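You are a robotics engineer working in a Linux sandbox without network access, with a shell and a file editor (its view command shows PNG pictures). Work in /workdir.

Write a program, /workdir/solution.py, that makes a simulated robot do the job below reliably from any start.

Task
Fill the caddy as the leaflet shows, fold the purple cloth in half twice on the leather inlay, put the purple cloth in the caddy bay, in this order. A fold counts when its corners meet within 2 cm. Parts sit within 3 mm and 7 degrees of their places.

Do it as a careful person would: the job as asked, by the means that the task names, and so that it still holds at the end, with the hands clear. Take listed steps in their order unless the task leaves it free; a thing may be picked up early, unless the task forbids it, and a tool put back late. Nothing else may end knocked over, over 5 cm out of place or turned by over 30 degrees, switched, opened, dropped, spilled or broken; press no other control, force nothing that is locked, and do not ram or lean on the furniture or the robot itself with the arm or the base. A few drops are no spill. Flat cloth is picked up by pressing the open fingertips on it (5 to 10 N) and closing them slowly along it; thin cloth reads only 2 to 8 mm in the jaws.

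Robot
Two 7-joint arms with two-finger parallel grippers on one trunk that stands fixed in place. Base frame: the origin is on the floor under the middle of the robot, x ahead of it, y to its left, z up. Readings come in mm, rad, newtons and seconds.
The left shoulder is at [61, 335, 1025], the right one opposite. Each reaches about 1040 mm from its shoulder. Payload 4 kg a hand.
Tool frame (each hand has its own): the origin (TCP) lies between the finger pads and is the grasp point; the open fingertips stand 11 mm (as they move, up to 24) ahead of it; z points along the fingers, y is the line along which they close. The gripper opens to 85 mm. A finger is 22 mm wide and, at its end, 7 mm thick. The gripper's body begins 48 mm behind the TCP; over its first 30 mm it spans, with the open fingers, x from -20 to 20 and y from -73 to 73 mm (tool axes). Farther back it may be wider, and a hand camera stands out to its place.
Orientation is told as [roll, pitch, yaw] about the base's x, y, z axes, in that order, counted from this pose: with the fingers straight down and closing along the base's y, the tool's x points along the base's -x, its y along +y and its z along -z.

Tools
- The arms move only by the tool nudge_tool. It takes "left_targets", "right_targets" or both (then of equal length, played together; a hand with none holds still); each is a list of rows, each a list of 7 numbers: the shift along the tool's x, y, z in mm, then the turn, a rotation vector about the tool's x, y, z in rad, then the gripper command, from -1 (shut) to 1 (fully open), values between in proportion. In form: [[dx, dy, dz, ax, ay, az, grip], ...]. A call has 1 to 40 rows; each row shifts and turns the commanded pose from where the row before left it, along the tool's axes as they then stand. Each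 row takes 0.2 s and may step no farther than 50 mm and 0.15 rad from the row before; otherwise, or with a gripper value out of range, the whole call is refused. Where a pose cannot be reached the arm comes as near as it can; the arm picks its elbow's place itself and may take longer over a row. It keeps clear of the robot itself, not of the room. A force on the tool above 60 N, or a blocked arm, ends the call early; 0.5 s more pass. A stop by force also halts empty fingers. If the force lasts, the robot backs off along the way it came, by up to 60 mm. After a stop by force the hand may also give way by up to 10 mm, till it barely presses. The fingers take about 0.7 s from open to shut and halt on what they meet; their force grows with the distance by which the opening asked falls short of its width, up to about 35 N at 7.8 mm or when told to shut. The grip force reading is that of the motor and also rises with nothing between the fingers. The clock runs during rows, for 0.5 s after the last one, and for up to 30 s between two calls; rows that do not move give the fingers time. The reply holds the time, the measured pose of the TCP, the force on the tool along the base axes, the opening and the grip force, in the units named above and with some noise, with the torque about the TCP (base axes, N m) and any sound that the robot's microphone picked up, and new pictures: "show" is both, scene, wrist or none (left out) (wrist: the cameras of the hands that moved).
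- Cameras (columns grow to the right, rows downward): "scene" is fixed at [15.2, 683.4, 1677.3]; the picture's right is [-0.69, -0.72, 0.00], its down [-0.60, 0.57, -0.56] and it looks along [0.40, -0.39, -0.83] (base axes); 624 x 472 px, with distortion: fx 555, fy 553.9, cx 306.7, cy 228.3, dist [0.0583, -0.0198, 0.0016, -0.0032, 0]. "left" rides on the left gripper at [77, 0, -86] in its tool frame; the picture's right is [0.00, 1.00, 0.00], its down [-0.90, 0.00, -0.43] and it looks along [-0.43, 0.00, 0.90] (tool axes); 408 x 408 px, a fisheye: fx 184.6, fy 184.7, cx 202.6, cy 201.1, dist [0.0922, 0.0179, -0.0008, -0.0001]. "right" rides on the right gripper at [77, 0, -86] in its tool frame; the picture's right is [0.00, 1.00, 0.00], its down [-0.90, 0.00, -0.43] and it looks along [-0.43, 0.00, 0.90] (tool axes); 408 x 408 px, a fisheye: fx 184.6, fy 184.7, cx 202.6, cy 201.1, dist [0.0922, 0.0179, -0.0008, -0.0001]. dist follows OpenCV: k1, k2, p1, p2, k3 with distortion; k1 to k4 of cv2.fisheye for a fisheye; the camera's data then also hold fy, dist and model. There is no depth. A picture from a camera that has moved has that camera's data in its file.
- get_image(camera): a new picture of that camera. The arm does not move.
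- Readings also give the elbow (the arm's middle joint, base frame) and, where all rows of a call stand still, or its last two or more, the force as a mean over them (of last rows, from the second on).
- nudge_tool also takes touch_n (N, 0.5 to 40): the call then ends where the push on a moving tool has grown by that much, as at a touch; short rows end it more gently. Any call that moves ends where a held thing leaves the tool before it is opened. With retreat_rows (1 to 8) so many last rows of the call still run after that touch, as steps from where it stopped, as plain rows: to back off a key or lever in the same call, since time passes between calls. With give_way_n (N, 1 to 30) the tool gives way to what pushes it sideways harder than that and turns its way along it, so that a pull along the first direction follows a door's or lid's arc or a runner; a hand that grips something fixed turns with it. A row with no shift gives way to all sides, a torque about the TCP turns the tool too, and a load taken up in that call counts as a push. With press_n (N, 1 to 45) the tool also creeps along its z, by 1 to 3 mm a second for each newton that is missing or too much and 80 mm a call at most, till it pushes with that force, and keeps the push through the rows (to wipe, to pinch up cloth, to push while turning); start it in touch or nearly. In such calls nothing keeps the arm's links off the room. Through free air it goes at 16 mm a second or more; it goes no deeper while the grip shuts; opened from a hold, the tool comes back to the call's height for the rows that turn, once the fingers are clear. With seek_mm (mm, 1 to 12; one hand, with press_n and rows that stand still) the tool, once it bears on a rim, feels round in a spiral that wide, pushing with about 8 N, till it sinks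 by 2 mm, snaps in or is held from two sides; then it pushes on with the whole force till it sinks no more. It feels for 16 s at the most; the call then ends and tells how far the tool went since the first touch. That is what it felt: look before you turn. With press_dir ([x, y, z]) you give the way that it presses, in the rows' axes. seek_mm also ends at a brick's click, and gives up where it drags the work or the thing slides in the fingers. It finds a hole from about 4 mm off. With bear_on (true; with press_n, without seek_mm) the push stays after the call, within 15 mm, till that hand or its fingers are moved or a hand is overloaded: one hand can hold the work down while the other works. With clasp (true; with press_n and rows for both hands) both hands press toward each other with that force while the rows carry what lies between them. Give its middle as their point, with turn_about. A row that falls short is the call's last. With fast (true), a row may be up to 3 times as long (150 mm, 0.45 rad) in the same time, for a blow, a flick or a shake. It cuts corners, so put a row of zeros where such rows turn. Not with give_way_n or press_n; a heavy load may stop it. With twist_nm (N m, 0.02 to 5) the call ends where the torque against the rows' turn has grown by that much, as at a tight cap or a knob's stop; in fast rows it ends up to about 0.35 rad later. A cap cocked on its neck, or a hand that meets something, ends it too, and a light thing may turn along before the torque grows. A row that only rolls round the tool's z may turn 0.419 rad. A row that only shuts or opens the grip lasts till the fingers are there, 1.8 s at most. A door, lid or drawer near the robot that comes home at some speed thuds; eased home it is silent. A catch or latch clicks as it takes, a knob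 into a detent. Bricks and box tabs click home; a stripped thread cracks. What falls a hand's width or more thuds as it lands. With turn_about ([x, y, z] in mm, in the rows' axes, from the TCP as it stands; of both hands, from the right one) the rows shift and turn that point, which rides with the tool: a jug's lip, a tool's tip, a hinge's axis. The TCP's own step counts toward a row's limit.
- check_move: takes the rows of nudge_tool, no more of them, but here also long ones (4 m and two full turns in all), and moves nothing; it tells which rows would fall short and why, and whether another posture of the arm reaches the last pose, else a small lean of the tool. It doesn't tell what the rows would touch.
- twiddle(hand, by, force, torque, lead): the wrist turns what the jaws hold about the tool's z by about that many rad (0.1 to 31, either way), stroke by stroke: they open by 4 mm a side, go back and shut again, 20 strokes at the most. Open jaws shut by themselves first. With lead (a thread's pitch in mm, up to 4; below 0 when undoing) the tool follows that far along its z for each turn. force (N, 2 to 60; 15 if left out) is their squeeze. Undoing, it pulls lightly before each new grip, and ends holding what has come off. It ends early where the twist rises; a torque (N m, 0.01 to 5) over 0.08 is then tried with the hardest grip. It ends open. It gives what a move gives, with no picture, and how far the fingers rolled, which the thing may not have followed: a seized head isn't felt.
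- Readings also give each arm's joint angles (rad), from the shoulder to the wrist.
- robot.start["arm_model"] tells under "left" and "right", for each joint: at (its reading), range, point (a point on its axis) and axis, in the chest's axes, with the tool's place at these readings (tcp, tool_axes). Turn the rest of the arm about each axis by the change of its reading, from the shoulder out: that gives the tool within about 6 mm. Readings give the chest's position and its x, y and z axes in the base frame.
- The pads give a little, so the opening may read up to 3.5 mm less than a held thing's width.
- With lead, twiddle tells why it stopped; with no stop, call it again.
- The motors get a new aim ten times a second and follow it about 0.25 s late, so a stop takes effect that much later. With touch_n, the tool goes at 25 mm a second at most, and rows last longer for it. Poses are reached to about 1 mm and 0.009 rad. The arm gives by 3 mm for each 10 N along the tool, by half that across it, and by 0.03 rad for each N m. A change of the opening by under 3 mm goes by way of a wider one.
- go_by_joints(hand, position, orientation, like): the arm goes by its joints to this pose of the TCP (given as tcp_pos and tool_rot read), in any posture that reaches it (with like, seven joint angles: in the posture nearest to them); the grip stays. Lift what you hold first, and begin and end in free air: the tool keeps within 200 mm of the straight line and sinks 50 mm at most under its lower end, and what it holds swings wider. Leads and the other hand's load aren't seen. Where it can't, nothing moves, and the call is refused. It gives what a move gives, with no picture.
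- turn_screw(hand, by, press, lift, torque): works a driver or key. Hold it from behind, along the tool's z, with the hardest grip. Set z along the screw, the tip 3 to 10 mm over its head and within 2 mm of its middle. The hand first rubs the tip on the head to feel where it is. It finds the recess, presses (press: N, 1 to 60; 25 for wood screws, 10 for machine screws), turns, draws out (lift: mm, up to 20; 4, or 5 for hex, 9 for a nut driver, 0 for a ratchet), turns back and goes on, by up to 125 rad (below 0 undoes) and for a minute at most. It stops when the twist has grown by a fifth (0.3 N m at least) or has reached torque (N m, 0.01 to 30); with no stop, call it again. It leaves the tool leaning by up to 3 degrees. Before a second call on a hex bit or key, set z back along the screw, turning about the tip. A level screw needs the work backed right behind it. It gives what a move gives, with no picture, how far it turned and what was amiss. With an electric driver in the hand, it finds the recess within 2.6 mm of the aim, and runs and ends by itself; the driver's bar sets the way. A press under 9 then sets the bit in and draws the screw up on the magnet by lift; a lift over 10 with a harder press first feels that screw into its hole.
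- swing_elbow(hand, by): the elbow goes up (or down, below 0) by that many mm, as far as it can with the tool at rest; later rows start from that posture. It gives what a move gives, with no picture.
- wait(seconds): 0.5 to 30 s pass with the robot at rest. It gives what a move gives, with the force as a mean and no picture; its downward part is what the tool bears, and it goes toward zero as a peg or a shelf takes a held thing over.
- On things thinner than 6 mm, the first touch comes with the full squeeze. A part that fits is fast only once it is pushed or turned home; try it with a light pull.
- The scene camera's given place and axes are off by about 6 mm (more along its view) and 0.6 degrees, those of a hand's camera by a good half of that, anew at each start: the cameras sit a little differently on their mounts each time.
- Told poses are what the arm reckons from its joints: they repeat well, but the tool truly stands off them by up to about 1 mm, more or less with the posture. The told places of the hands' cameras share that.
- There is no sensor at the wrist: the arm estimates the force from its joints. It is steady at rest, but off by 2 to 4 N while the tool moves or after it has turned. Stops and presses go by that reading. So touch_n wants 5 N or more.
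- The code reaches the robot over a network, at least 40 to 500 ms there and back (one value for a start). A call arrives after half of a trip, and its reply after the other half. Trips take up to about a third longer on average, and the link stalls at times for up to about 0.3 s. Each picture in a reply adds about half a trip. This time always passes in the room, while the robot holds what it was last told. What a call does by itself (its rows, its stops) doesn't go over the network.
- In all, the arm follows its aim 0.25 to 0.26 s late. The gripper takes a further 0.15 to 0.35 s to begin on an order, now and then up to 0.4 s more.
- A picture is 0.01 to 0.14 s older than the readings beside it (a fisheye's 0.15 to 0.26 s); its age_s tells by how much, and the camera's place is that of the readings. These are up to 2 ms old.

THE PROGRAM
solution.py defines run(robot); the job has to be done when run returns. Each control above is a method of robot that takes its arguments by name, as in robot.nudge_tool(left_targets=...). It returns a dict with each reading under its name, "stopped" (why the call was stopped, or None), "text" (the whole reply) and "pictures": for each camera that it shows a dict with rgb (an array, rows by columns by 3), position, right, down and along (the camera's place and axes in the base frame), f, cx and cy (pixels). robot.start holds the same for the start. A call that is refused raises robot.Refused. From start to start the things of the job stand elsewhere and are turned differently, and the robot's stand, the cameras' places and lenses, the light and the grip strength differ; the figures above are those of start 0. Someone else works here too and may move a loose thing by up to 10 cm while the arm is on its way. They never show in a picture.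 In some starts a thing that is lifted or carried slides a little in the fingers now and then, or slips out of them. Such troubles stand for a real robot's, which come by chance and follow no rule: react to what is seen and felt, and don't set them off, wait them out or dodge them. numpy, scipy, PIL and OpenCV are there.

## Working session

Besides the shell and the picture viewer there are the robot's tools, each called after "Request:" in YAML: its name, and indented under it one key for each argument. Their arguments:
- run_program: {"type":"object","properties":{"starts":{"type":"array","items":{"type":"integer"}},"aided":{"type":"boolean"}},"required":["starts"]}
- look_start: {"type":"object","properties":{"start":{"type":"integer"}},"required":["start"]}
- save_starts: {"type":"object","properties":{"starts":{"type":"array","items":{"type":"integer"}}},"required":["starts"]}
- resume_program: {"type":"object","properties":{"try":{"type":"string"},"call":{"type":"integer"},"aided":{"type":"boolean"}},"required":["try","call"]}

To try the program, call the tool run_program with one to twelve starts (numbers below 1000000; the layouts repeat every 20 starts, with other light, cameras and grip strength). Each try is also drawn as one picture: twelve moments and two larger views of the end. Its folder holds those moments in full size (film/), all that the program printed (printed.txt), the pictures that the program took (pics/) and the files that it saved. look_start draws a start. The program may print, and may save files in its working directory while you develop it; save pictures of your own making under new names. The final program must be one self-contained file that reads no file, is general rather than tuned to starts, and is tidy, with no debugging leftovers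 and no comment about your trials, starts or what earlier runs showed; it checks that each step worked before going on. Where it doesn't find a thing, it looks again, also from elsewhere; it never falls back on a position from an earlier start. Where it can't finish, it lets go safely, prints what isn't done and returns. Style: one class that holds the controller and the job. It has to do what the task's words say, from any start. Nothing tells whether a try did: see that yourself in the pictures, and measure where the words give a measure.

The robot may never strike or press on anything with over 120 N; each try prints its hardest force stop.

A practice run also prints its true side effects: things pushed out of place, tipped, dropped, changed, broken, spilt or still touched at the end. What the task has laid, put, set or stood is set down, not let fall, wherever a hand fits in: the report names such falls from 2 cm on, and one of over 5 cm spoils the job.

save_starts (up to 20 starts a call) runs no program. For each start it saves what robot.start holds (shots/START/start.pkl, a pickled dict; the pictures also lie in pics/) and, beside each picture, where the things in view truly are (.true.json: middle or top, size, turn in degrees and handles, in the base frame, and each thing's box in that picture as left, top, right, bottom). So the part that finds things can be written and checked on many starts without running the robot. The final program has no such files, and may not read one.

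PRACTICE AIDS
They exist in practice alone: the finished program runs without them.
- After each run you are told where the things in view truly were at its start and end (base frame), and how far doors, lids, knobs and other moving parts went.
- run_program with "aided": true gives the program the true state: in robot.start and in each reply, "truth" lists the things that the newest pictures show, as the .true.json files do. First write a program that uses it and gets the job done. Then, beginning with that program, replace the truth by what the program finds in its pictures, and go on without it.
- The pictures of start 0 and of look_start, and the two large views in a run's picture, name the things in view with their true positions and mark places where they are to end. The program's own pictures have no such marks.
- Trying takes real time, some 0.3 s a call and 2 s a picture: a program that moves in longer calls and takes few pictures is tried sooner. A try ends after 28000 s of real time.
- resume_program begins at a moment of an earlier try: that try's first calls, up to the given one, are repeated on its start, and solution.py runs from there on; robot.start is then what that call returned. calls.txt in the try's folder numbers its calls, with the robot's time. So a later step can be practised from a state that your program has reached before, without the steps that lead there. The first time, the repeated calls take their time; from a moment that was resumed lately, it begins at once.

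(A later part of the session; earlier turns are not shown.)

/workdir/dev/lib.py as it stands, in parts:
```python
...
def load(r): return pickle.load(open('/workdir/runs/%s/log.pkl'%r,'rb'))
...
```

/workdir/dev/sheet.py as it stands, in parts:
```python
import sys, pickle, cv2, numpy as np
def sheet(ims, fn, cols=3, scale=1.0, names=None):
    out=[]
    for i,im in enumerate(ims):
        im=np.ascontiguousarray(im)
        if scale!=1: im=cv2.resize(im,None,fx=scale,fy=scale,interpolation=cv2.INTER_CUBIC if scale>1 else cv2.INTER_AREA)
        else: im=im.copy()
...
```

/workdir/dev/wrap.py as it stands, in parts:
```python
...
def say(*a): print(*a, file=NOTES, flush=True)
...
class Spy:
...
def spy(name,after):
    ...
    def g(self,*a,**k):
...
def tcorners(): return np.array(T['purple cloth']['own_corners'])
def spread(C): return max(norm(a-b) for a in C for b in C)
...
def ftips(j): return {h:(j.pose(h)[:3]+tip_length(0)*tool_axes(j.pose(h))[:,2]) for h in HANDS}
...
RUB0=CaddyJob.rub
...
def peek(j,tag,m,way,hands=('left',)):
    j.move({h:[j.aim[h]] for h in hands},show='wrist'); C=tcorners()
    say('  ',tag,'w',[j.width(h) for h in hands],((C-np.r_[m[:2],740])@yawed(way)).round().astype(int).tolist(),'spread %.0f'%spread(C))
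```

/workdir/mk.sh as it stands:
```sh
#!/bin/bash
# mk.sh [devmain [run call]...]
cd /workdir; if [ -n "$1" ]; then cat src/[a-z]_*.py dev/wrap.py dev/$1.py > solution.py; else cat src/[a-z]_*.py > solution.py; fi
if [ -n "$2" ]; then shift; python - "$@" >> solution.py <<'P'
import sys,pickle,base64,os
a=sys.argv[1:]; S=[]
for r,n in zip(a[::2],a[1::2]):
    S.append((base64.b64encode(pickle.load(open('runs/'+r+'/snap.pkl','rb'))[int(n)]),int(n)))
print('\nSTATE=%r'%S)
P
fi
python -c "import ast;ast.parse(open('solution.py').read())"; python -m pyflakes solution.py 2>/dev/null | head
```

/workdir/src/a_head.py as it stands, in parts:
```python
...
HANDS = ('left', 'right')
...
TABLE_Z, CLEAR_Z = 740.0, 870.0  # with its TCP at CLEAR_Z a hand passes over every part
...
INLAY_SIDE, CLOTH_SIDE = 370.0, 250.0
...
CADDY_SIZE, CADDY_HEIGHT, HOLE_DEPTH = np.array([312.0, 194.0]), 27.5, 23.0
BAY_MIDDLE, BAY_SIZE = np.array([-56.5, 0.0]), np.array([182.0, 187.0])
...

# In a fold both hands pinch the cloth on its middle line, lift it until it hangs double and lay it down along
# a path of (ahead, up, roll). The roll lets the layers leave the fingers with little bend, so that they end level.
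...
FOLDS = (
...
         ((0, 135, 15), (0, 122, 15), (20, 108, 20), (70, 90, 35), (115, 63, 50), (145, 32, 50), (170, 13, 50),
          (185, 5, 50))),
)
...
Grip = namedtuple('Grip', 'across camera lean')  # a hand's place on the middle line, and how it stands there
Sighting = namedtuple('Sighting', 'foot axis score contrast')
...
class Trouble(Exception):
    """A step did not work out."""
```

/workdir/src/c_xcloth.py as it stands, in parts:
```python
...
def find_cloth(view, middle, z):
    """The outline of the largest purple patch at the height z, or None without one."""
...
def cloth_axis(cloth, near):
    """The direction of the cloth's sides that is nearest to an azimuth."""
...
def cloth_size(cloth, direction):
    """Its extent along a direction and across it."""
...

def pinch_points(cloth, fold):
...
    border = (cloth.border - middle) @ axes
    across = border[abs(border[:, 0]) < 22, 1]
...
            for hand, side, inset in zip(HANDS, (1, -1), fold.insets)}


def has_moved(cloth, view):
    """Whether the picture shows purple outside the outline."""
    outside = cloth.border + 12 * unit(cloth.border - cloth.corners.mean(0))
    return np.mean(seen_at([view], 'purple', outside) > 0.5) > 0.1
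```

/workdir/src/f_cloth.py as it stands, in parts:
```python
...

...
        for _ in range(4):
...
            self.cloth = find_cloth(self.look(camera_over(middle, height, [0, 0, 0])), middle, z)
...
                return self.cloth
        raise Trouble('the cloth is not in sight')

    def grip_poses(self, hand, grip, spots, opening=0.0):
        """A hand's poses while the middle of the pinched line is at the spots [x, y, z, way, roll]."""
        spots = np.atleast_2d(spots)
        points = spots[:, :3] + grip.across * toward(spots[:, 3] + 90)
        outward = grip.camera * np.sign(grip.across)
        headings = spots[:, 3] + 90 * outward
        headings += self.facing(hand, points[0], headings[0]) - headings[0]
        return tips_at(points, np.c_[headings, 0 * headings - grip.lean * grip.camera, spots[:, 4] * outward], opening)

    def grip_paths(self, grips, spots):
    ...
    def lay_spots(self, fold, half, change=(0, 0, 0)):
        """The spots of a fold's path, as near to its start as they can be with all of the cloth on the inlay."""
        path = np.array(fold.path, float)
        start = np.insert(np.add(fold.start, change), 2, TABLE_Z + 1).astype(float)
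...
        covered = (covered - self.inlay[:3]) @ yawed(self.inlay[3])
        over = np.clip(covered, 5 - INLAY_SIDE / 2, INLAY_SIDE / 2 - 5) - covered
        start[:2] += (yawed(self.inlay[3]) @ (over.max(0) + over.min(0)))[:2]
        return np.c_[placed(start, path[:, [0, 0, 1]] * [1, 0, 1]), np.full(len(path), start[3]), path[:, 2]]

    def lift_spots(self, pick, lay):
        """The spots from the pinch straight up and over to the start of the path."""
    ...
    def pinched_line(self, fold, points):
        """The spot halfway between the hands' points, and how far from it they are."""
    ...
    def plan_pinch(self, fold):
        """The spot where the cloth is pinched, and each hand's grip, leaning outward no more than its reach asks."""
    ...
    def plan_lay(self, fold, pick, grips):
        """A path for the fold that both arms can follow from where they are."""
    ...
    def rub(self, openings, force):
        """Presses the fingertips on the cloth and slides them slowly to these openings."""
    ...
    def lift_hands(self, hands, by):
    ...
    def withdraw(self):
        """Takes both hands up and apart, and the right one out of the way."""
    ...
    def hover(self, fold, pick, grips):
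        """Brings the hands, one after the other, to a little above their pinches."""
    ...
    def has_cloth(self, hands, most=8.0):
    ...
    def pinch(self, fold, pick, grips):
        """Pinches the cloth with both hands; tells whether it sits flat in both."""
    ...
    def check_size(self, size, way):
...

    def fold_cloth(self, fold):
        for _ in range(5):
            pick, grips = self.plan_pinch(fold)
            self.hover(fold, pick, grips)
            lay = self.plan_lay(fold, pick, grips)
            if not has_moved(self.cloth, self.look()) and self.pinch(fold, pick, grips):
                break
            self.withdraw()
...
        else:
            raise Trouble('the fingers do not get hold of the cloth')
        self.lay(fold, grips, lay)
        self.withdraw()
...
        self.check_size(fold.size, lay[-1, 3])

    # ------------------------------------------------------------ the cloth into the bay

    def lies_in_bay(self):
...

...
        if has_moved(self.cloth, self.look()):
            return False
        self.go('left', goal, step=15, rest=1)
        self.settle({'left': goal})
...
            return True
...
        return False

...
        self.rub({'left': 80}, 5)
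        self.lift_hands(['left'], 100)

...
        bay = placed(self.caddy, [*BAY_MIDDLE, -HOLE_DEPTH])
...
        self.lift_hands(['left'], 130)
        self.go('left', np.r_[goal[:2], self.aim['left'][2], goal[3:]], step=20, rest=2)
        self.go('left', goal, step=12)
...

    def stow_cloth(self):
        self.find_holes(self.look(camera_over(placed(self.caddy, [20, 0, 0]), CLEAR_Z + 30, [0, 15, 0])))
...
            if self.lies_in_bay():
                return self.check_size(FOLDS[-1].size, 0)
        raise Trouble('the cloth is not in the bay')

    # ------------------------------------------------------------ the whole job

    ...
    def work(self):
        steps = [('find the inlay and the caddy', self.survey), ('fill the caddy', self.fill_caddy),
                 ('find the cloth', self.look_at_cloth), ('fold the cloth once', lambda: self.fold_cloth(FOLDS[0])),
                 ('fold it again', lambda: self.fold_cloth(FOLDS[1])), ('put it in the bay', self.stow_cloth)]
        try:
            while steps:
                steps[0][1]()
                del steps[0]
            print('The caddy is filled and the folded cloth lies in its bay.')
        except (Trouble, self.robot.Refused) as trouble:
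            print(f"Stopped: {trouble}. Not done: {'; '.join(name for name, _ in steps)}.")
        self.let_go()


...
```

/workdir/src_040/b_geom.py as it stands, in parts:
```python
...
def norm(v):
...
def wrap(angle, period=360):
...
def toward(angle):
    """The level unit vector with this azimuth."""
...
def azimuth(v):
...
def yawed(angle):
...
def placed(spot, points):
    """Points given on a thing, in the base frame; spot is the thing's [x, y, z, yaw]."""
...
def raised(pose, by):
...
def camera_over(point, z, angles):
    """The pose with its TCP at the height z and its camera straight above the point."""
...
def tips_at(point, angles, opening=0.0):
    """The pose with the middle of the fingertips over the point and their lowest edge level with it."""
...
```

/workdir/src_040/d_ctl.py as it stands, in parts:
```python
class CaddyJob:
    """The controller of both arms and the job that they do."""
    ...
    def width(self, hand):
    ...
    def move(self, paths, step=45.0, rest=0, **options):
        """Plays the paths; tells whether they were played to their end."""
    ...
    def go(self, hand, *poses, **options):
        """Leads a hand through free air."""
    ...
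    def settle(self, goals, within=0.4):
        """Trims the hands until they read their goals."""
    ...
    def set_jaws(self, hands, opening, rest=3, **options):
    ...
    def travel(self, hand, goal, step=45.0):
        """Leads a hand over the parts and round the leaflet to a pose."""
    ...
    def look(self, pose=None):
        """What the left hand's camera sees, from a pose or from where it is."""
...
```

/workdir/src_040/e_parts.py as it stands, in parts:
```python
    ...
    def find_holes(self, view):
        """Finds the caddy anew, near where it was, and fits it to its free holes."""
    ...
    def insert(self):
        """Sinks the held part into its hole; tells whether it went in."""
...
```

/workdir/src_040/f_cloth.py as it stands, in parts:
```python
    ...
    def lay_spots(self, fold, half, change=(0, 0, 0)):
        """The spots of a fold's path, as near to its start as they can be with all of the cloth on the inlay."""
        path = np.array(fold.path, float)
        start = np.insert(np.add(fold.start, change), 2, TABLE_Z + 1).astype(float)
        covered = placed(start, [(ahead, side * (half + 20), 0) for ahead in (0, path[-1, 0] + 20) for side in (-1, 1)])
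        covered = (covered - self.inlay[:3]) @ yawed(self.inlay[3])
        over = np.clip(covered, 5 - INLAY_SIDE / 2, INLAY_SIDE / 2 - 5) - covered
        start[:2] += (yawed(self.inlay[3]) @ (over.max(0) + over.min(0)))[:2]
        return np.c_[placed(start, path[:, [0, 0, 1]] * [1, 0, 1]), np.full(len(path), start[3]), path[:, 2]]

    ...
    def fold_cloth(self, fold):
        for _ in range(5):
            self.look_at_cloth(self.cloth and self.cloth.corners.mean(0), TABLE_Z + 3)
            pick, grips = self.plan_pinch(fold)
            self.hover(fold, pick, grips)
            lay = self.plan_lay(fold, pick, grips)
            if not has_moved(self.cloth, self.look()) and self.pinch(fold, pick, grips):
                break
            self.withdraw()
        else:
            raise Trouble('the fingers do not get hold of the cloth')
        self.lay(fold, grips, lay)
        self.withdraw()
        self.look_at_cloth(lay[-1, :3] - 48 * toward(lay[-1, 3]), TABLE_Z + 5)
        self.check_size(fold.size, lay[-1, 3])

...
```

```bash
cd /workdir; cat dev/ed.py; cat > dev/p1.py <<'E'
import re
def sub(f,a,b):
    s=open('/workdir/src/'+f).read(); assert s.count(a)==1,(f,a,s.count(a)); open('/workdir/src/'+f,'w').write(s.replace(a,b))
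def between(f,a,b,new):
    s=open('/workdir/src/'+f).read(); i=s.index(a); k=s.index(b,i); open('/workdir/src/'+f,'w').write(s[:i]+new+s[k:])
E
cp -r src src_040; cat > /tmp/e.py <<'E'
exec(open('/workdir/dev/p1.py').read())
between('a_head.py','# In a fold both hands',"Grip = namedtuple",'''# In a fold both hands pinch the cloth on its middle line, lift it until it hangs double and lay it down along
# a path of (ahead, up, roll). The roll lets the layers leave the fingers with little bend, so that they end level.
# start: where both arms lay it easily, and what is ahead; the left hand is on the left of that way.
# cameras: 1 for outward. insets and openings: at the left and the right hand's pinch.
# size: of the folded cloth, along the way and across it.
Fold = namedtuple('Fold', 'start cameras insets openings size path')
FOLDS = (
    Fold((590, 200, 0), -1, (9, 9), (44, 44), (CLOTH_SIDE / 2, CLOTH_SIDE),
         ((0, 128, -15), (0, 122, -15), (-10, 116, -15), (-70, 96, -15), (-120, 66, -10), (-155, 32, -5),
          (-180, 12, 0), (-190, 5, 0))),
    Fold((445, 290, -95), 1, (18, 20), (52, 52), (CLOTH_SIDE / 2, CLOTH_SIDE / 2),
         ((0, 135, 15), (0, 122, 15), (20, 108, 20), (70, 90, 35), (115, 63, 50), (145, 32, 50), (170, 13, 50),
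          (185, 5, 50))),
)
''')
between('c_xcloth.py','def pinch_points','def has_moved','''def pinch_points(cloth, fold):
    """Each hand's point on the line through the middles of the cloth's left and right side."""
    corners = cloth.corners[(cloth.corners @ toward(cloth_axis(cloth, fold.start[2]) + 90)).argsort()]
    right, left = corners[:2].mean(0), corners[2:].mean(0)
    middle, axes = (left + right) / 2, yawed(azimuth(left - right) - 90)
    border = (cloth.border - middle) @ axes
    across = border[abs(border[:, 0]) < 22, 1]
    return {hand: middle + (across[side * across > 0].mean() - side * inset) * axes[:, 1]
            for hand, side, inset in zip(HANDS, (1, -1), fold.insets)}


''')
sub('f_cloth.py',"""        covered = placed(start, [(ahead, side * (half + 20), 0) for ahead in (0, path[-1, 0] + 20) for side in (-1, 1)])
""","""        covered = placed(start, list(product(path[-1, 0] * np.array([0.2, 1.1]), (-half - 20, half + 20), [0])))
""")
sub('f_cloth.py',"""        self.look_at_cloth(lay[-1, :3] - 48 * toward(lay[-1, 3]), TABLE_Z + 5)
""","""        self.look_at_cloth(0.75 * lay[-1, :3] + 0.25 * lay[0, :3], TABLE_Z + 3)
""")
between('f_cloth.py','    def fold_cloth','    # ------------------------------------------------------------ the cloth into','''    def fold_cloth(self, fold):
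        for _ in range(5):
            pick, grips = self.plan_pinch(fold)
            self.hover(fold, pick, grips)
            lay = self.plan_lay(fold, pick, grips)
            if not has_moved(self.cloth, self.look()) and self.pinch(fold, pick, grips):
                break
            self.withdraw()
            self.look_at_cloth(pick)
        else:
            raise Trouble('the fingers do not get hold of the cloth')
        self.lay(fold, grips, lay)
        self.withdraw()
        self.look_at_cloth(0.75 * lay[-1] + 0.25 * lay[0])
        self.check_size(fold.size, lay[-1, 3])

''')
between('f_cloth.py','    def look_at_cloth','    def grip_poses','''    def look_at_cloth(self, near=None, z=TABLE_Z + 3):
        """Measures the cloth from straight above; without a guess of its place, from high over the inlay first."""
        for _ in range(4):
            middle, height = (self.inlay[:3], 1000) if near is None else (near[:3], 900)
            self.cloth = find_cloth(self.look(camera_over(middle, height, [0, 0, 0])), middle, z)
            near = self.cloth and self.cloth.corners.mean(0)
            if self.cloth and height == 900 and norm((near - middle)[:2]) < 25:
                return self.cloth
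        raise Trouble('the cloth is not in sight')

''')
between('f_cloth.py','    def carry_cloth','    # ------------------------------------------------------------ the whole job','''    def pinch_middle(self, ahead, aside, opening=80, force=9):
        """Pinches the folded cloth near its middle; tells whether the jaws have shut on all of its layers."""
        way = cloth_axis(self.cloth, FOLDS[-1].start[2])
        point = placed(np.r_[self.cloth.corners.mean(0)[:2], TABLE_Z + 8, way], [ahead, aside, 0])
        goal = tips_at(point, [way, 0, 0], opening)
        self.travel('left', np.r_[raised(goal, 60), opening])
        if has_moved(self.cloth, self.look()):
            return False
        self.go('left', goal, step=15, rest=1)
        self.settle({'left': goal})
        self.rub({'left': 0}, force)
        if self.has_cloth(['left'], 7):
            return True
        self.spread_out()
        return False

    def spread_out(self):
        """Lets go of the cloth so that the opening fingers smooth the pinch out of it."""
        self.rub({'left': 80}, 5)
        self.lift_hands(['left'], 100)

    def carry_cloth(self, ahead, aside):
        heading = self.aim['left'][3]
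        heading += wrap(self.caddy[3] - heading, 90)
        bay = placed(self.caddy, [*BAY_MIDDLE, -HOLE_DEPTH])
        goal = tips_at(placed(np.r_[bay, heading], [ahead, aside, 11]), [heading, 0, 0])
        self.lift_hands(['left'], 130)
        self.go('left', np.r_[goal[:2], self.aim['left'][2], goal[3:]], step=20, rest=2)
        self.go('left', goal, step=12)
        self.spread_out()

    def stow_cloth(self):
        self.find_holes(self.look(camera_over(placed(self.caddy, [20, 0, 0]), CLEAR_Z + 30, [0, 15, 0])))
        for ahead, aside in CARRY_GRIPS:
            if self.pinch_middle(ahead, aside):
                self.carry_cloth(ahead, aside)
            self.look_at_cloth(self.aim['left'], TABLE_Z + 6)
            if self.lies_in_bay():
                return self.check_size(FOLDS[-1].size, 0)
        raise Trouble('the cloth is not in the bay')

''')
sub('f_cloth.py',"""                 ('fold the cloth once',""","""                 ('find the cloth', self.look_at_cloth), ('fold the cloth once',""")
sub('a_head.py',"Grip = namedtuple","CARRY_GRIPS = ((10, 7), (10, 0), (10, -7), (10, 3), (10, -3), (10, 10))\nGrip = namedtuple")
E
python /tmp/e.py
python - <<'P'
s=open('/workdir/dev/wrap.py').read()
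i=s.index("spy('look_at_cloth'")
s=s[:i]+'''def cstate(j):
    C=tcorners(); o=j.cloth
    if norm(C[0]-C[3])>150 and norm(C[0]-C[1])>150: return 'flat %s'%C.mean(0)[:2]
    if norm(C[0]-C[1])>150:
        D=C@yawed(azimuth(C[0]+C[3]-C[1]-C[2])-90); return 'strip top-bottom L %s R %s len %.0f at %s'%((D[3]-D[0]).round().astype(int),(D[2]-D[1]).round().astype(int),norm(C[3]-C[2]),C.mean(0)[:2].round())
    C=C[np.argsort([1,2,3,0])] if 0 else C[[3,0,1,2]]
    D=(C-C.mean(0))@yawed(cloth_axis(o,-95)); return 'SPREAD %.0f (c3 c0 c1 c2) along %s across %s z %s'%(spread(C),D[:,0].round().astype(int),D[:,1].round().astype(int),(C[:,2]-740).astype(int))
spy('look_at_cloth',lambda j,o,*a:say('cloth',j.robot.n,'size',cloth_size(o,cloth_axis(o,0)).round().astype(int),cstate(j)))
spy('plan_lay',lambda j,o,*a:say('  lay',j.robot.n,o[0,[0,1,3]],'lean',[g.lean for g in a[2].values()],'half %.0f'%a[2]['left'].across))
RUB0=CaddyJob.rub
def _rub(j,o,op,f):
    if f>6: say('  rub',j.robot.n,'w',[j.width(h) for h in op])
spy('rub',_rub)
def _pm(j,o,ahead,aside,*a,**k):
    way=cloth_axis(j.cloth,-95); B=(j.cloth.border-j.cloth.corners.mean(0))@yawed(way)-[ahead,aside,0]; y=B[abs(B[:,0])<12,1]
    say('  pinch_middle',o,ahead,aside,a,'edges %.1f %.1f'%(y[y>0].mean(),y[y<0].mean()))
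spy('pinch_middle',_pm)
'''+s[s.index("def peek("):]
open('/workdir/dev/wrap.py','w').write(s)
P
cat > dev/cn.sh <<'E'
#!/bin/bash
# cloth notes of a run number
for R in /workdir/runs/$1_*; do echo "== ${R##*/}"; grep -E "TROUBLE|STOP|MOVED|SOUND|set down|^cloth|  lay|rub|pinch_m|Error|^end|spy|^VAR" $R/notes.txt | grep -v "held thing left" | awk '/MOVED/{if(m++>2)next}1' | cut -c1-150; done
E
cat > dev/m9.py <<'E'
def main(j):
    global CARRY_GRIPS
    rng=np.random.default_rng(int(abs(j.reply['left_tcp_pos'][0]*1000+j.reply['right_tcp_pos'][1]*77)))
    a=int(rng.integers(-9,10)); h=int(rng.choice([0,15]))
    CARRY_GRIPS=[(h,(a+d+9)%19-9) for d in (0,7,3,11,14)]
    j.work()
E
./mk.sh m9
```

```text
def sub(p,a,b):
    p='/workdir/'+p; s=open(p).read(); assert s.count(a)==1,(p,a,s.count(a)); open(p,'w').write(s.replace(a,b))
def between(p,a,b,new):
    p='/workdir/'+p; s=open(p).read(); i=s.index(a); k=s.index(b,i) if b else len(s); open(p,'w').write(s[:i]+new+s[k:])
```

Request:
run_program:
  starts: [201,202,203,204,205,206]
  aided: true

```text
start 201: the program ran to its end; ended at 552 s after 266 calls; force stops 0; side effects: none; picture: runs/046_start201/film.png
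truly, at the start (base frame, mm): silver dip jar middle [315.0, 94.0, 765.0], turned -146.0 degrees; polish bottle middle [469.0, 126.0, 781.0], turned 57.0 degrees; rinse bottle middle [457.0, -129.0, 777.0], turned 115.0 degrees; rouge stick middle [281.0, -82.0, 773.0], turned -134.0 degrees; swab tube middle [557.0, -22.0, 776.0], turned 141.0 degrees; wax stick middle [341.0, -49.0, 774.0], turned -45.0 degrees; dusting brush middle [375.0, -237.0, 776.0], turned 149.0 degrees; purple cloth middle [422.0, 228.0, 740.0], its own corners [[294.0, 359.0, 741.0], [289.0, 110.0, 740.0], [542.0, 103.0, 741.0], [546.0, 352.0, 742.0]], 100% lying open; leather inlay top [420.0, 230.0, 740.0], turned -90.0 degrees; caddy bay top [359.0, 520.0, 745.0], turned -90.0 degrees; caddy middle [415.0, 520.0, 754.0], turned -90.0 degrees; grey goods tray middle [415.0, -44.0, 745.0], turned -90.0 degrees; silver care set leaflet middle [764.0, 305.0, 873.0], turned -85.0 degrees
truly, at the end (base frame, mm): silver dip jar middle [539.0, 580.0, 770.0], turned -151.0 degrees; polish bottle middle [542.0, 517.0, 785.0], turned 0.0 degrees; rinse bottle middle [541.0, 459.0, 782.0], turned 119.0 degrees; rouge stick middle [482.0, 586.0, 774.0], turned -131.0 degrees; swab tube middle [482.0, 538.0, 777.0], turned 118.0 degrees; wax stick middle [482.0, 493.0, 775.0], turned -16.0 degrees; dusting brush middle [480.0, 451.0, 781.0], turned -120.0 degrees; purple cloth middle [449.0, 203.0, 742.0], its own corners [[505.0, 332.0, 741.0], [508.0, 82.0, 741.0], [511.0, 81.0, 742.0], [503.0, 330.0, 743.0]], 53% lying open; leather inlay top [420.0, 230.0, 740.0], turned -90.0 degrees; caddy bay top [359.0, 520.0, 745.0], turned -90.0 degrees; grey goods tray middle [415.0, -44.0,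 745.0], turned -90.0 degrees; caddy middle [415.0, 520.0, 754.0], turned -90.0 degrees; silver care set leaflet middle [764.0, 305.0, 873.0], turned -85.0 degrees
Stopped: the fingers do not get hold of the cloth. Not done: fold it again; put it in the bay.

start 202: the program ran to its end; ended at 427 s after 189 calls; force stops 0; side effects: care cloth is still touched; picture: runs/046_start202/film.png
truly, at the start (base frame, mm): silver dip jar middle [406.0, -4.0, 766.0], turned -179.0 degrees; polish bottle middle [634.0, -130.0, 784.0], turned 123.0 degrees; rinse bottle middle [362.0, -277.0, 777.0], turned 143.0 degrees; rouge stick middle [363.0, -182.0, 773.0], turned -162.0 degrees; swab tube middle [667.0, 5.0, 772.0], turned -151.0 degrees; wax stick middle [500.0, -293.0, 770.0], turned -147.0 degrees; dusting brush middle [396.0, -104.0, 780.0], turned 11.0 degrees; purple cloth middle [503.0, 76.0, 740.0], its own corners [[376.0, 207.0, 741.0], [369.0, -42.0, 741.0], [622.0, -51.0, 741.0], [628.0, 198.0, 742.0]], 100% lying open; leather inlay top [520.0, 130.0, 740.0], turned -90.0 degrees; caddy bay top [458.0, 420.0, 745.0], turned -90.0 degrees; grey goods tray middle [498.0, -147.0, 745.0], turned -91.0 degrees; caddy middle [515.0, 420.0, 754.0], turned -90.0 degrees; silver care set leaflet middle [831.0, 213.0, 873.0], turned -83.0 degrees
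truly, at the end (base frame, mm): silver dip jar middle [640.0, 481.0, 770.0], turned 179.0 degrees; polish bottle middle [641.0, 417.0, 785.0], turned 80.0 degrees; rinse bottle middle [641.0, 358.0, 782.0], turned 149.0 degrees; rouge stick middle [581.0, 486.0, 774.0], turned -101.0 degrees; swab tube middle [581.0, 438.0, 777.0], turned 159.0 degrees; wax stick middle [581.0, 394.0, 775.0], turned -100.0 degrees; dusting brush middle [580.0, 351.0, 781.0], turned -10.0 degrees; purple cloth middle [415.0, 220.0, 782.0], its own corners [[377.0, 351.0, 785.0], [485.0, 145.0, 741.0], [488.0, 145.0, 742.0], [461.0, 249.0, 775.0]], 29% lying open; leather inlay top [520.0, 130.0, 740.0], turned -90.0 degrees; caddy middle [515.0, 420.0, 754.0], turned -90.0 degrees; grey goods tray middle [498.0, -147.0, 745.0], turned -91.0 degrees; silver care set leaflet middle [831.0, 213.0, 873.0], turned -83.0 degrees
Stopped: the cloth was not laid down. Not done: fold the cloth once; fold it again; put it in the bay.

start 203: the program ran to its end; ended at 456 s after 223 calls; force stops 0; side effects: none; picture: runs/046_start203/film.png
truly, at the start (base frame, mm): silver dip jar middle [530.0, -230.0, 765.0], turned -24.0 degrees; polish bottle middle [646.0, 100.0, 780.0], turned -132.0 degrees; rinse bottle middle [759.0, 2.0, 777.0], turned 112.0 degrees; rouge stick middle [450.0, -200.0, 769.0], turned 121.0 degrees; swab tube middle [333.0, 19.0, 772.0], turned 111.0 degrees; wax stick middle [527.0, -58.0, 774.0], turned 104.0 degrees; dusting brush middle [646.0, -16.0, 780.0], turned -81.0 degrees; purple cloth middle [522.0, 228.0, 740.0], its own corners [[394.0, 359.0, 741.0], [389.0, 110.0, 741.0], [642.0, 103.0, 740.0], [646.0, 352.0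, 742.0]], 100% lying open; leather inlay top [520.0, 230.0, 740.0], turned -90.0 degrees; caddy bay top [459.0, 520.0, 745.0], turned -90.0 degrees; grey goods tray middle [515.0, -45.0, 745.0], turned -90.0 degrees; caddy middle [515.0, 520.0, 754.0], turned -90.0 degrees
truly, at the end (base frame, mm): rinse bottle middle [641.0, 458.0, 782.0], turned 56.0 degrees; purple cloth middle [405.0, 170.0, 747.0], its own corners [[396.0, 268.0, 742.0], [330.0, 205.0, 741.0], [504.0, 197.0, 741.0], [499.0, 208.0, 743.0]], 38% lying open; leather inlay top [520.0, 230.0, 740.0], turned -90.0 degrees; caddy bay top [459.0, 520.0, 745.0], turned -90.0 degrees; grey goods tray middle [515.0, -45.0, 745.0], turned -90.0 degrees; caddy middle [515.0, 520.0, 754.0], turned -90.0 degrees
Stopped: the cloth does not lie folded in half. Not done: fold it again; put it in the bay.

start 204: the program ran to its end; ended at 674 s after 279 calls; force stops 0; side effects: none; picture: runs/046_start204/film.png
truly, at the start (base frame, mm): silver dip jar middle [395.0, 97.0, 765.0], turned 7.0 degrees; polish bottle middle [562.0, -178.0, 780.0], turned -68.0 degrees; rinse bottle middle [558.0, 99.0, 778.0], turned 170.0 degrees; rouge stick middle [392.0, 12.0, 773.0], turned -128.0 degrees; swab tube middle [639.0, 164.0, 773.0], turned -56.0 degrees; wax stick middle [427.0, -41.0, 774.0], turned -137.0 degrees; dusting brush middle [484.0, 7.0, 780.0], turned -77.0 degrees; purple cloth middle [546.0, 206.0, 740.0], its own corners [[385.0, 292.0, 741.0], [456.0, 53.0, 741.0], [698.0, 122.0, 741.0], [627.0, 361.0, 742.0]], 100% lying open; leather inlay top [520.0, 230.0, 740.0], turned -90.0 degrees; caddy bay top [459.0, 520.0, 745.0], turned -90.0 degrees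; caddy middle [515.0, 520.0, 754.0], turned -90.0 degrees; grey goods tray middle [492.0, -39.0, 745.0], turned -90.0 degrees
truly, at the end (base frame, mm): silver dip jar middle [639.0, 585.0, 770.0], turned 6.0 degrees; polish bottle middle [642.0, 523.0, 785.0], turned 171.0 degrees; rinse bottle middle [640.0, 465.0, 782.0], turned 174.0 degrees; rouge stick middle [581.0, 593.0, 774.0], turned -118.0 degrees; swab tube middle [581.0, 545.0, 777.0], turned -108.0 degrees; wax stick middle [581.0, 499.0, 775.0], turned -149.0 degrees; dusting brush middle [581.0, 457.0, 781.0], turned 21.0 degrees; purple cloth middle [450.0, 202.0, 742.0], its own corners [[511.0, 330.0, 741.0], [508.0, 80.0, 741.0], [511.0, 79.0, 742.0], [506.0, 329.0, 743.0]], 54% lying open; leather inlay top [520.0, 230.0, 740.0], turned -90.0 degrees; caddy bay top [458.0, 526.0, 745.0], turned -90.0 degrees; grey goods tray middle [492.0, -39.0, 745.0], turned -90.0 degrees; caddy middle [515.0, 526.0, 754.0], turned -90.0 degrees
Stopped: the fingers do not get hold of the cloth. Not done: fold it again; put it in the bay.

start 205: the program ran to its end; ended at 541 s after 247 calls; force stops 0; side effects: none; picture: runs/046_start205/film.png
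truly, at the start (base frame, mm): silver dip jar middle [776.0, -57.0, 765.0], turned -7.0 degrees; polish bottle middle [453.0, -70.0, 784.0], turned -68.0 degrees; rinse bottle middle [548.0, -198.0, 777.0], turned -89.0 degrees; rouge stick middle [370.0, -169.0, 769.0], turned -134.0 degrees; swab tube middle [388.0, -38.0, 772.0], turned -109.0 degrees; wax stick middle [645.0, -82.0, 774.0], turned 52.0 degrees; dusting brush middle [716.0, 121.0, 776.0], turned -76.0 degrees; purple cloth middle [580.0, 127.0, 740.0], its own corners [[445.0, 250.0, 741.0], [454.0, 1.0, 741.0], [706.0, 8.0, 741.0], [697.0, 256.0, 742.0]], 100% lying open; leather inlay top [570.0, 180.0, 740.0], turned -90.0 degrees; caddy bay top [509.0, 470.0, 745.0], turned -90.0 degrees; caddy middle [565.0, 470.0, 754.0], turned -90.0 degrees; silver care set leaflet middle [887.0, 261.0, 873.0], turned -83.0 degrees
truly, at the end (base frame, mm): silver dip jar middle [689.0, 530.0, 770.0], turned -7.0 degrees; polish bottle middle [691.0, 467.0, 785.0], turned -115.0 degrees; rinse bottle middle [692.0, 408.0, 782.0], turned -115.0 degrees; rouge stick middle [632.0, 536.0, 774.0], turned -112.0 degrees; swab tube middle [630.0, 489.0, 777.0], turned -152.0 degrees; wax stick middle [630.0, 443.0, 775.0], turned 72.0 degrees; dusting brush middle [630.0, 401.0, 781.0], turned -87.0 degrees; purple cloth middle [458.0, 204.0, 742.0], its own corners [[515.0, 334.0, 741.0], [517.0, 84.0, 741.0], [520.0, 82.0, 742.0], [514.0, 331.0, 743.0]], 53% lying open; leather inlay top [570.0, 180.0, 740.0], turned -90.0 degrees; caddy bay top [508.0, 470.0, 745.0], turned -90.0 degrees; caddy middle [565.0, 470.0, 754.0], turned -90.0 degrees; grey goods tray middle [565.0, -95.0, 745.0], turned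 -90.0 degrees
Stopped: the fingers do not get hold of the cloth. Not done: fold it again; put it in the bay.

start 206: the program ran to its end; ended at 566 s after 249 calls; force stops 0; side effects: none; picture: runs/046_start206/film.png
truly, at the start (base frame, mm): silver dip jar middle [429.0, 116.0, 765.0], turned -97.0 degrees; polish bottle middle [512.0, -31.0, 784.0], turned -177.0 degrees; rinse bottle middle [608.0, -1.0, 781.0], turned 150.0 degrees; rouge stick middle [414.0, 27.0, 773.0], turned -171.0 degrees; swab tube middle [375.0, -144.0, 772.0], turned -132.0 degrees; wax stick middle [362.0, -49.0, 774.0], turned 126.0 degrees; dusting brush middle [469.0, 27.0, 780.0], turned 104.0 degrees; purple cloth middle [472.0, 251.0, 740.0], its own corners [[353.0, 390.0, 741.0], [333.0, 142.0, 741.0], [584.0, 118.0, 741.0], [604.0, 366.0, 742.0]], 100% lying open; leather inlay top [470.0, 280.0, 740.0], turned -90.0 degrees; caddy bay top [409.0, 570.0, 745.0], turned -90.0 degrees; grey goods tray middle [465.0, 5.0, 745.0], turned -90.0 degrees; caddy middle [465.0, 570.0, 754.0], turned -90.0 degrees
truly, at the end (base frame, mm): silver dip jar middle [589.0, 631.0, 770.0], turned -98.0 degrees; polish bottle middle [591.0, 567.0, 785.0], turned 145.0 degrees; rinse bottle middle [592.0, 507.0, 782.0], turned 157.0 degrees; rouge stick middle [532.0, 637.0, 774.0], turned -172.0 degrees; swab tube middle [531.0, 587.0, 777.0], turned -148.0 degrees; wax stick middle [531.0, 543.0, 775.0], turned 156.0 degrees; dusting brush middle [530.0, 501.0, 781.0], turned 177.0 degrees; purple cloth middle [390.0, 575.0, 757.0], its own corners [[413.0, 647.0, 746.0], [414.0, 643.0, 745.0], [458.0, 612.0, 746.0], [433.0, 606.0, 747.0]],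 24% lying open; leather inlay top [470.0, 280.0, 740.0], turned -90.0 degrees; caddy bay top [409.0, 570.0, 745.0], turned -90.0 degrees; caddy middle [465.0, 570.0, 754.0], turned -90.0 degrees
The caddy is filled and the folded cloth lies in its bay.
```

```bash
cd /workdir; dev/cn.sh 046
```

```text
== 046_start201
cloth 177 size [256 254] flat [417.8 231. ]
  lay 183 [590. 200.   0.] lean [10, 10] half 116
  rub 190 w [1.9, 1.9]
cloth 201 size [134 253] strip top-bottom L [-2 -2  2] R [ 3 -1  1] len 249 at [507. 206.]
  lay 207 [445. 290. -95.] lean [10, 10] half 44
cloth 214 size [134 253] strip top-bottom L [-2 -2  2] R [ 3 -1  1] len 249 at [507. 206.]
  lay 220 [445. 290. -95.] lean [10, 10] half 44
cloth 227 size [134 253] strip top-bottom L [-2 -2  2] R [ 3 -1  1] len 249 at [507. 206.]
  lay 233 [445. 290. -95.] lean [10, 10] half 44
cloth 240 size [134 253] strip top-bottom L [-2 -2  2] R [ 3 -1  1] len 249 at [507. 206.]
  lay 246 [445. 290. -95.] lean [10, 10] half 44
cloth 253 size [134 253] strip top-bottom L [-2 -2  2] R [ 3 -1  1] len 249 at [507. 206.]
  lay 259 [445. 290. -95.] lean [10, 10] half 44
cloth 265 size [134 253] strip top-bottom L [-2 -2  2] R [ 3 -1  1] len 249 at [507. 206.]
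end 266 552.1 elbow 271.0 14
== 046_start202
cloth 173 size [257 254] flat [498.8  78. ]
  lay 178 [590.  173.9   0. ] lean [10, 10] half 116
  rub 184 w [1.3, 1.9]
end 189 426.4 elbow 392.9 78
== 046_start203
cloth 176 size [258 256] flat [517.8 231. ]
  lay 182 [590. 200.   0.] lean [10, 10] half 117
  rub 188 w [2.3, 2.3]
cloth 200 size [136 265] strip top-bottom L [ 21 -11   1] R [  3 -11   1] len 249 at [502. 214.]
  lay 206 [445. 290. -95.] lean [10, 10] half 48
  rub 209 w [2.0, 3.1]
cloth 222 size [165 204] SPREAD 174 (c3 c0 c1 c2) along [ 42 -60 -36  54] across [ 53  -9 -97  52] z [3 2 1 1]
end 223 456.4 elbow 427.79999999999995 63
== 046_start204
   MOVED 86 217.2 silver dip jar [639.0, 579.0, 770.0] [639.0, 585.0, 770.0] 6.0 6.0 tilt 0 tcp [641.5, 525.1, 818.0]
   MOVED 86 217.2 rinse bottle [642.0, 458.0, 782.0] [641.0, 464.0, 782.0] 177.0 177.0 tilt 0 tcp [641.5, 525.1, 818.0]
   MOVED 86 217.2 caddy [515.0, 520.0, 754.0] [515.0, 526.0, 754.0] -90.0 -90.0 tilt 0 tcp [641.5, 525.1, 818.0]
      set down 92 [520.5 228.7 869.9 -73.2  20.2   0.2]
cloth 197 size [259 255] flat [541.5 207. ]
  lay 203 [590. 200.   0.] lean [10, 10] half 117
  rub 207 w [2.0, 3.5]
cloth 218 size [134 255] strip top-bottom L [-5 -1  2] R [ 3 -1  1] len 250 at [509. 204.]
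  lay 224 [445. 290. -95.] lean [10, 10] half 44
cloth 231 size [134 255] strip top-bottom L [-5 -1  2] R [ 3 -1  1] len 250 at [509. 204.]
  lay 237 [445. 290. -95.] lean [10, 10] half 44
cloth 244 size [135 256] strip top-bottom L [-5 -1  2] R [ 3 -1  1] len 250 at [509. 204.]
  lay 250 [445. 290. -95.] lean [10, 10] half 44
cloth 256 size [134 255] strip top-bottom L [-5 -1  2] R [ 3 -1  1] len 250 at [509. 204.]
  lay 261 [445. 290. -95.] lean [10, 10] half 44
cloth 267 size [135 256] strip top-bottom L [-5 -1  2] R [ 3 -1  1] len 250 at [509. 204.]
  lay 272 [445. 290. -95.] lean [10, 10] half 44
cloth 278 size [135 256] strip top-bottom L [-5 -1  2] R [ 3 -1  1] len 250 at [509. 204.]
end 279 674.3 elbow 379.79999999999995 79
== 046_start205
cloth 168 size [257 254] flat [575.5 128.8]
  lay 174 [599. 200.   0.] lean [10, 10] half 116
  rub 180 w [2.1, 2.4]
cloth 190 size [135 255] strip top-bottom L [-1 -3  2] R [ 3 -2  1] len 249 at [516. 208.]
  lay 195 [471.7 290.  -95. ] lean [10, 10] half 44
cloth 201 size [136 256] strip top-bottom L [-1 -3  2] R [ 3 -2  1] len 249 at [516. 208.]
  lay 206 [472. 290. -95.] lean [10, 10] half 45
cloth 212 size [135 255] strip top-bottom L [-1 -3  2] R [ 3 -2  1] len 249 at [516. 208.]
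  lay 217 [471.9 290.  -95. ] lean [10, 10] half 44
cloth 223 size [136 255] strip top-bottom L [-1 -3  2] R [ 3 -2  1] len 249 at [516. 208.]
  lay 229 [472.2 290.  -95. ] lean [10, 10] half 45
cloth 235 size [136 256] strip top-bottom L [-1 -3  2] R [ 3 -2  1] len 249 at [516. 208.]
  lay 240 [471.9 290.  -95. ] lean [10, 10] half 44
cloth 246 size [136 255] strip top-bottom L [-1 -3  2] R [ 3 -2  1] len 249 at [516. 208.]
end 247 540.5 elbow 440.1 43
== 046_start206
cloth 172 size [258 255] flat [468.5 254. ]
  lay 178 [590.  233.3   0. ] lean [10, 10] half 116
  rub 184 w [1.5, 3.5]
cloth 195 size [134 259] strip top-bottom L [ 9 -4  2] R [ 3 -3  1] len 248 at [508. 242.]
  lay 201 [445.  305.4 -95. ] lean [10, 10] half 45
  rub 207 w [2.5, 2.5]
cloth 218 size [153 149] SPREAD 69 (c3 c0 c1 c2) along [  6 -20 -18  32] across [ -3 -11 -17  31] z [3 1 1 1]
  rub 227 w [6.8]
  pinch_middle True 0 8 () edges 79.0 -69.8
cloth 234 size [148 138] SPREAD 53 (c3 c0 c1 c2) along [ 11 -14 -11  14] across [  3 -18 -13  28] z [8 6 6 6]
  rub 241 w [6.8]
  pinch_middle True 0 -4 () edges 75.0 -64.4
cloth 248 size [124 149] SPREAD 57 (c3 c0 c1 c2) along [ 21 -19 -15  13] across [  5 -18 -17  30] z [7 6 5 6]
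end 249 566.3 elbow 270.1 237
```

```bash
cd /workdir; cat > dev/pick.py <<'E'
# pick.py cols scale run:n,n,... -> v/a.png
import sys,pickle
sys.path.insert(0,'/workdir/dev')
from sheet import sheet
ims=[];names=[]
for a in sys.argv[3:]:
    run,ns=a.split(':'); ns=[int(x) for x in ns.split(',')]
    for t,r in pickle.load(open('/workdir/runs/%s/log.pkl'%run,'rb')):
        if r['n'] in ns:
            for c,p in r['pictures'].items(): ims.append(p['rgb']); names.append('%s %d %s'%(run[-3:],r['n'],c[0]))
sheet(ims,'/workdir/v/a.png',int(sys.argv[1]),float(sys.argv[2]),names)
E
python dev/pick.py 4 1 046_start201:201,208 046_start203:200,207,222 046_start206:195,202,218; grep -n "" runs/046_start202/calls.txt | tail -12 | cut -c1-220; grep -v "^scan\|find_holes" runs/046_start202/notes.txt | tail -8 | cut -c1-250
```

```text
178:178 393.0 s check_move
179:179 394.1 s nudge_tool
180:180 396.1 s nudge_tool
181:181 397.4 s nudge_tool
182:182 398.7 s nudge_tool
183:183 399.9 s nudge_tool
184:184 410.9 s nudge_tool
185:185 415.9 s nudge_tool
186:186 420.6 s nudge_tool
187:187 422.0 s nudge_tool
188:188 424.3 s nudge_tool
189:189 426.4 s nudge_tool
swab t 137 t309 score 1.00 8.1 err [  1.1  -0.5 -95.7] pose [-13.6  10. ] hold [10.   0.9 53.2] w 22.7 q [-0.1  0.1  1.1 -0.3]
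      in True 146 [-63.6  10. ] [514.9 420.5 767.5   0. ]
dustin 158 t351 score 0.86 10.2 err [  0.7  -0.3 -93.9] pose [-22.4  -0.1] hold [ 0.  -0.  59.6] w 18.2 q [-0.2  0.1  1.1 -0.6]
      in True 167 [-43.2   0.1] [515.  419.9 767.5   0. ]
cloth 173 size [257 254] flat [498.8  78. ]
  lay 178 [590.  173.9   0. ] lean [10, 10] half 116
  rub 184 w [1.3, 1.9]
end 189 426.4 elbow 392.9 78
```

View /workdir/v/a.png

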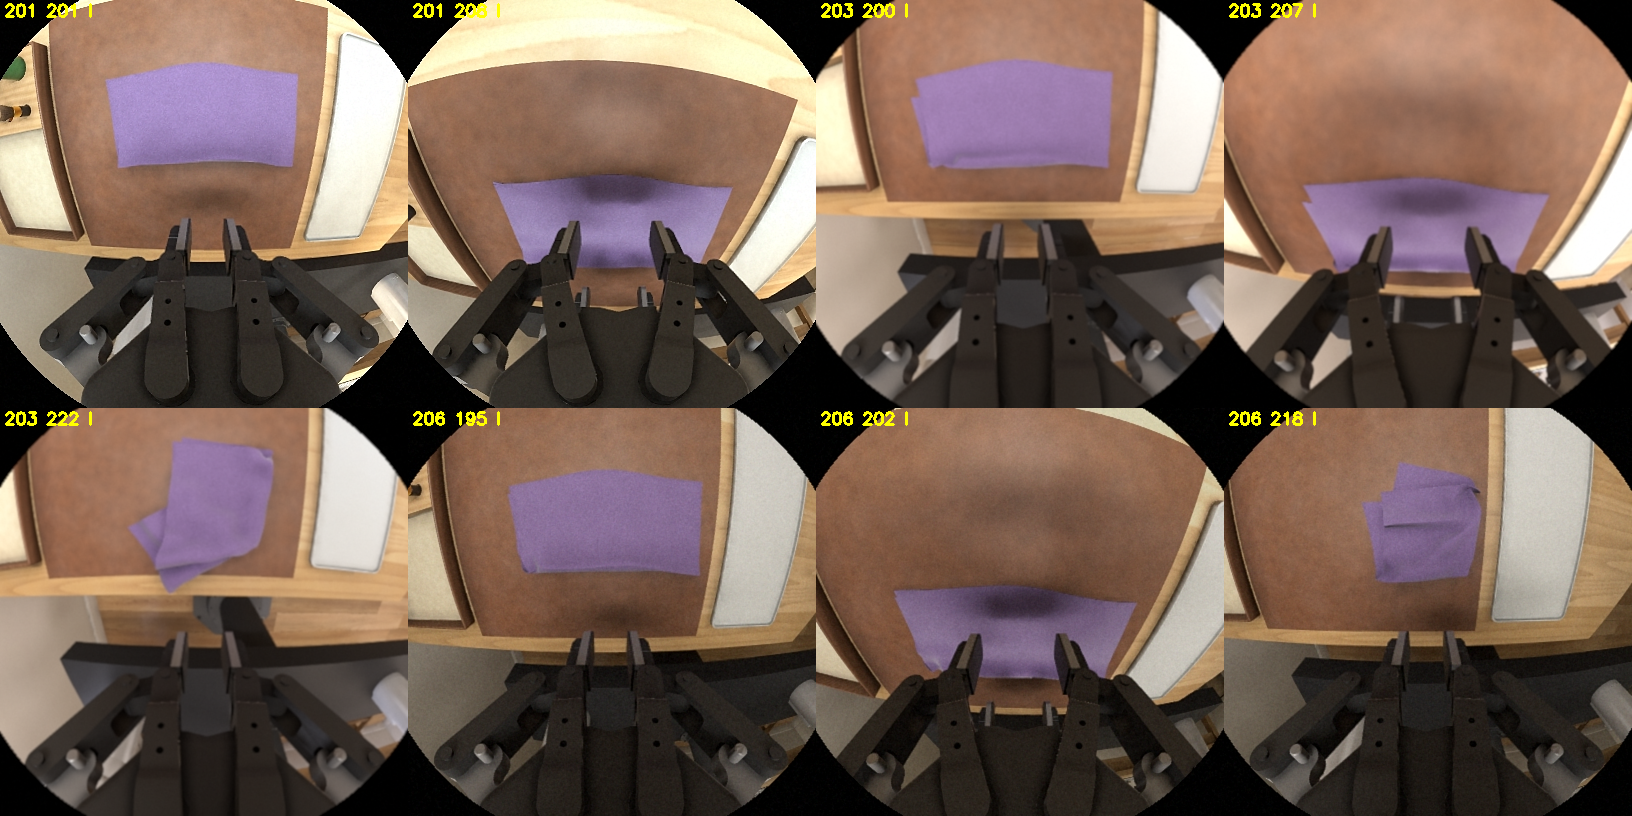

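View /workdir/runs/046_start202/film.png

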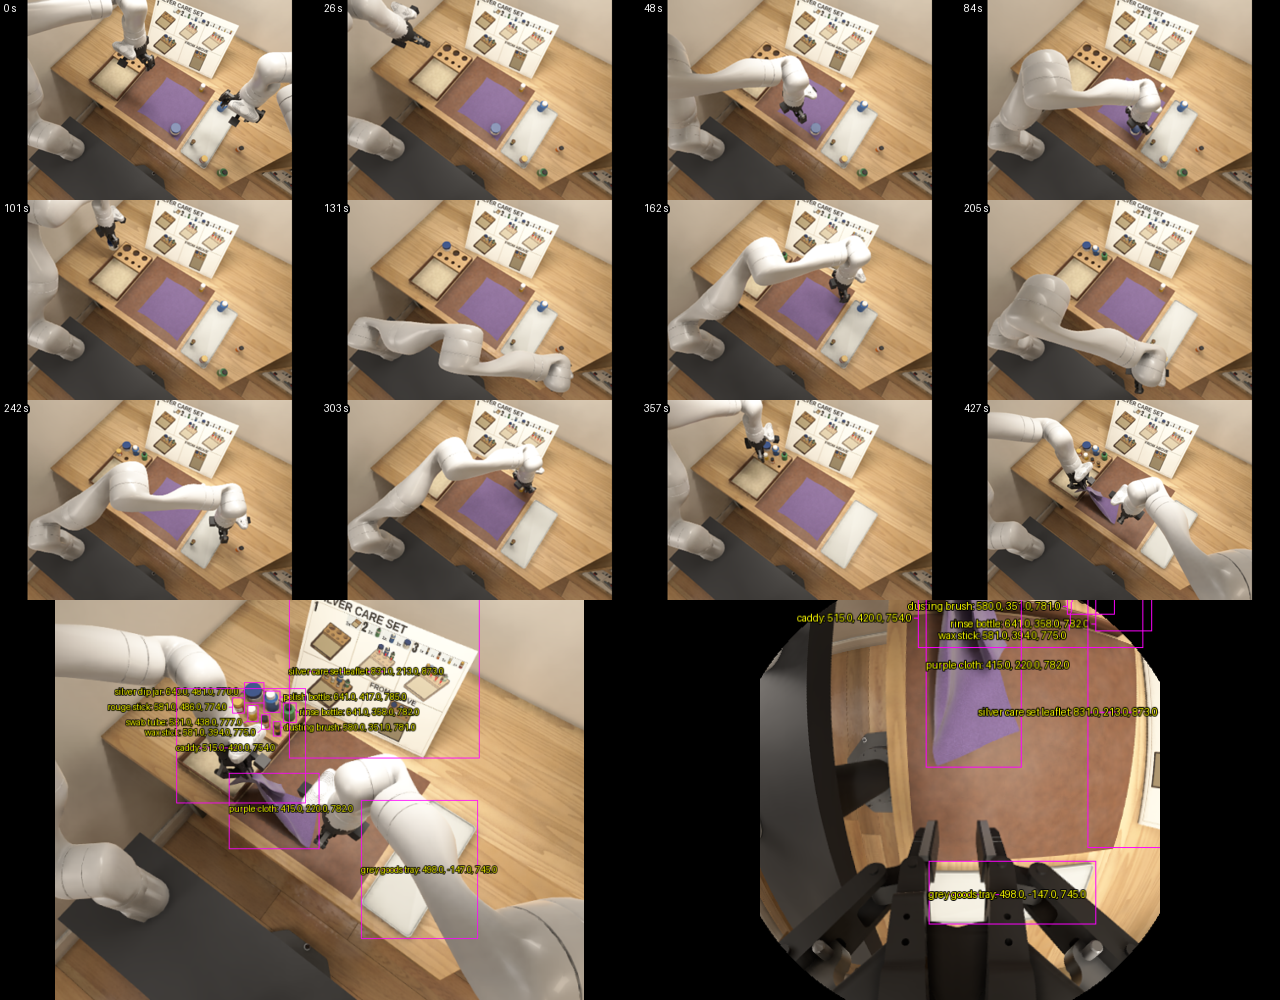

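```bash
cd /workdir; cat >> dev/wrap.py <<'E'
def pk(j,tag,hands=HANDS):
    j.move({h:[j.aim[h]] for h in hands},show='wrist'); C=tcorners(); t=ftips(j)
    way=azimuth(t['left']-t['right'])-90; D=(C-t['right'])@yawed(way)
    say('  pk',tag,j.robot.n,'w',j.width('left'),j.width('right'),'along',D[:,0].round().astype(int),'across',D[:,1].round().astype(int),'z',(C[:,2]-740).astype(int))
E
cat > dev/m10.py <<'E'
def main(j):
    fold=FOLDS[0]
    pick,grips=j.plan_pinch(fold); j.hover(fold,pick,grips); lay=j.plan_lay(fold,pick,grips); j.look()
    j.pinch(fold,pick,grips); pk(j,'pinch')
    pick,half=j.pinched_line(fold,ftips(j))
    G={h:g._replace(across=np.sign(g.across)*(half-0.5)) for h,g in grips.items()}
    j.move(j.grip_paths(G,j.lift_spots(pick,lay)),step=15,rest=2); pk(j,'hang')
    j.move(j.grip_paths(G,lay[1:5]),step=15); pk(j,'mid')
    j.move(j.grip_paths(G,lay[5:]),step=15); pk(j,'end')
    j.set_jaws(HANDS,24); pk(j,'open')
    j.lift_hands(HANDS,60); pk(j,'up')
E
./mk.sh m10 046_start203 176
```

```text
(no output)
```

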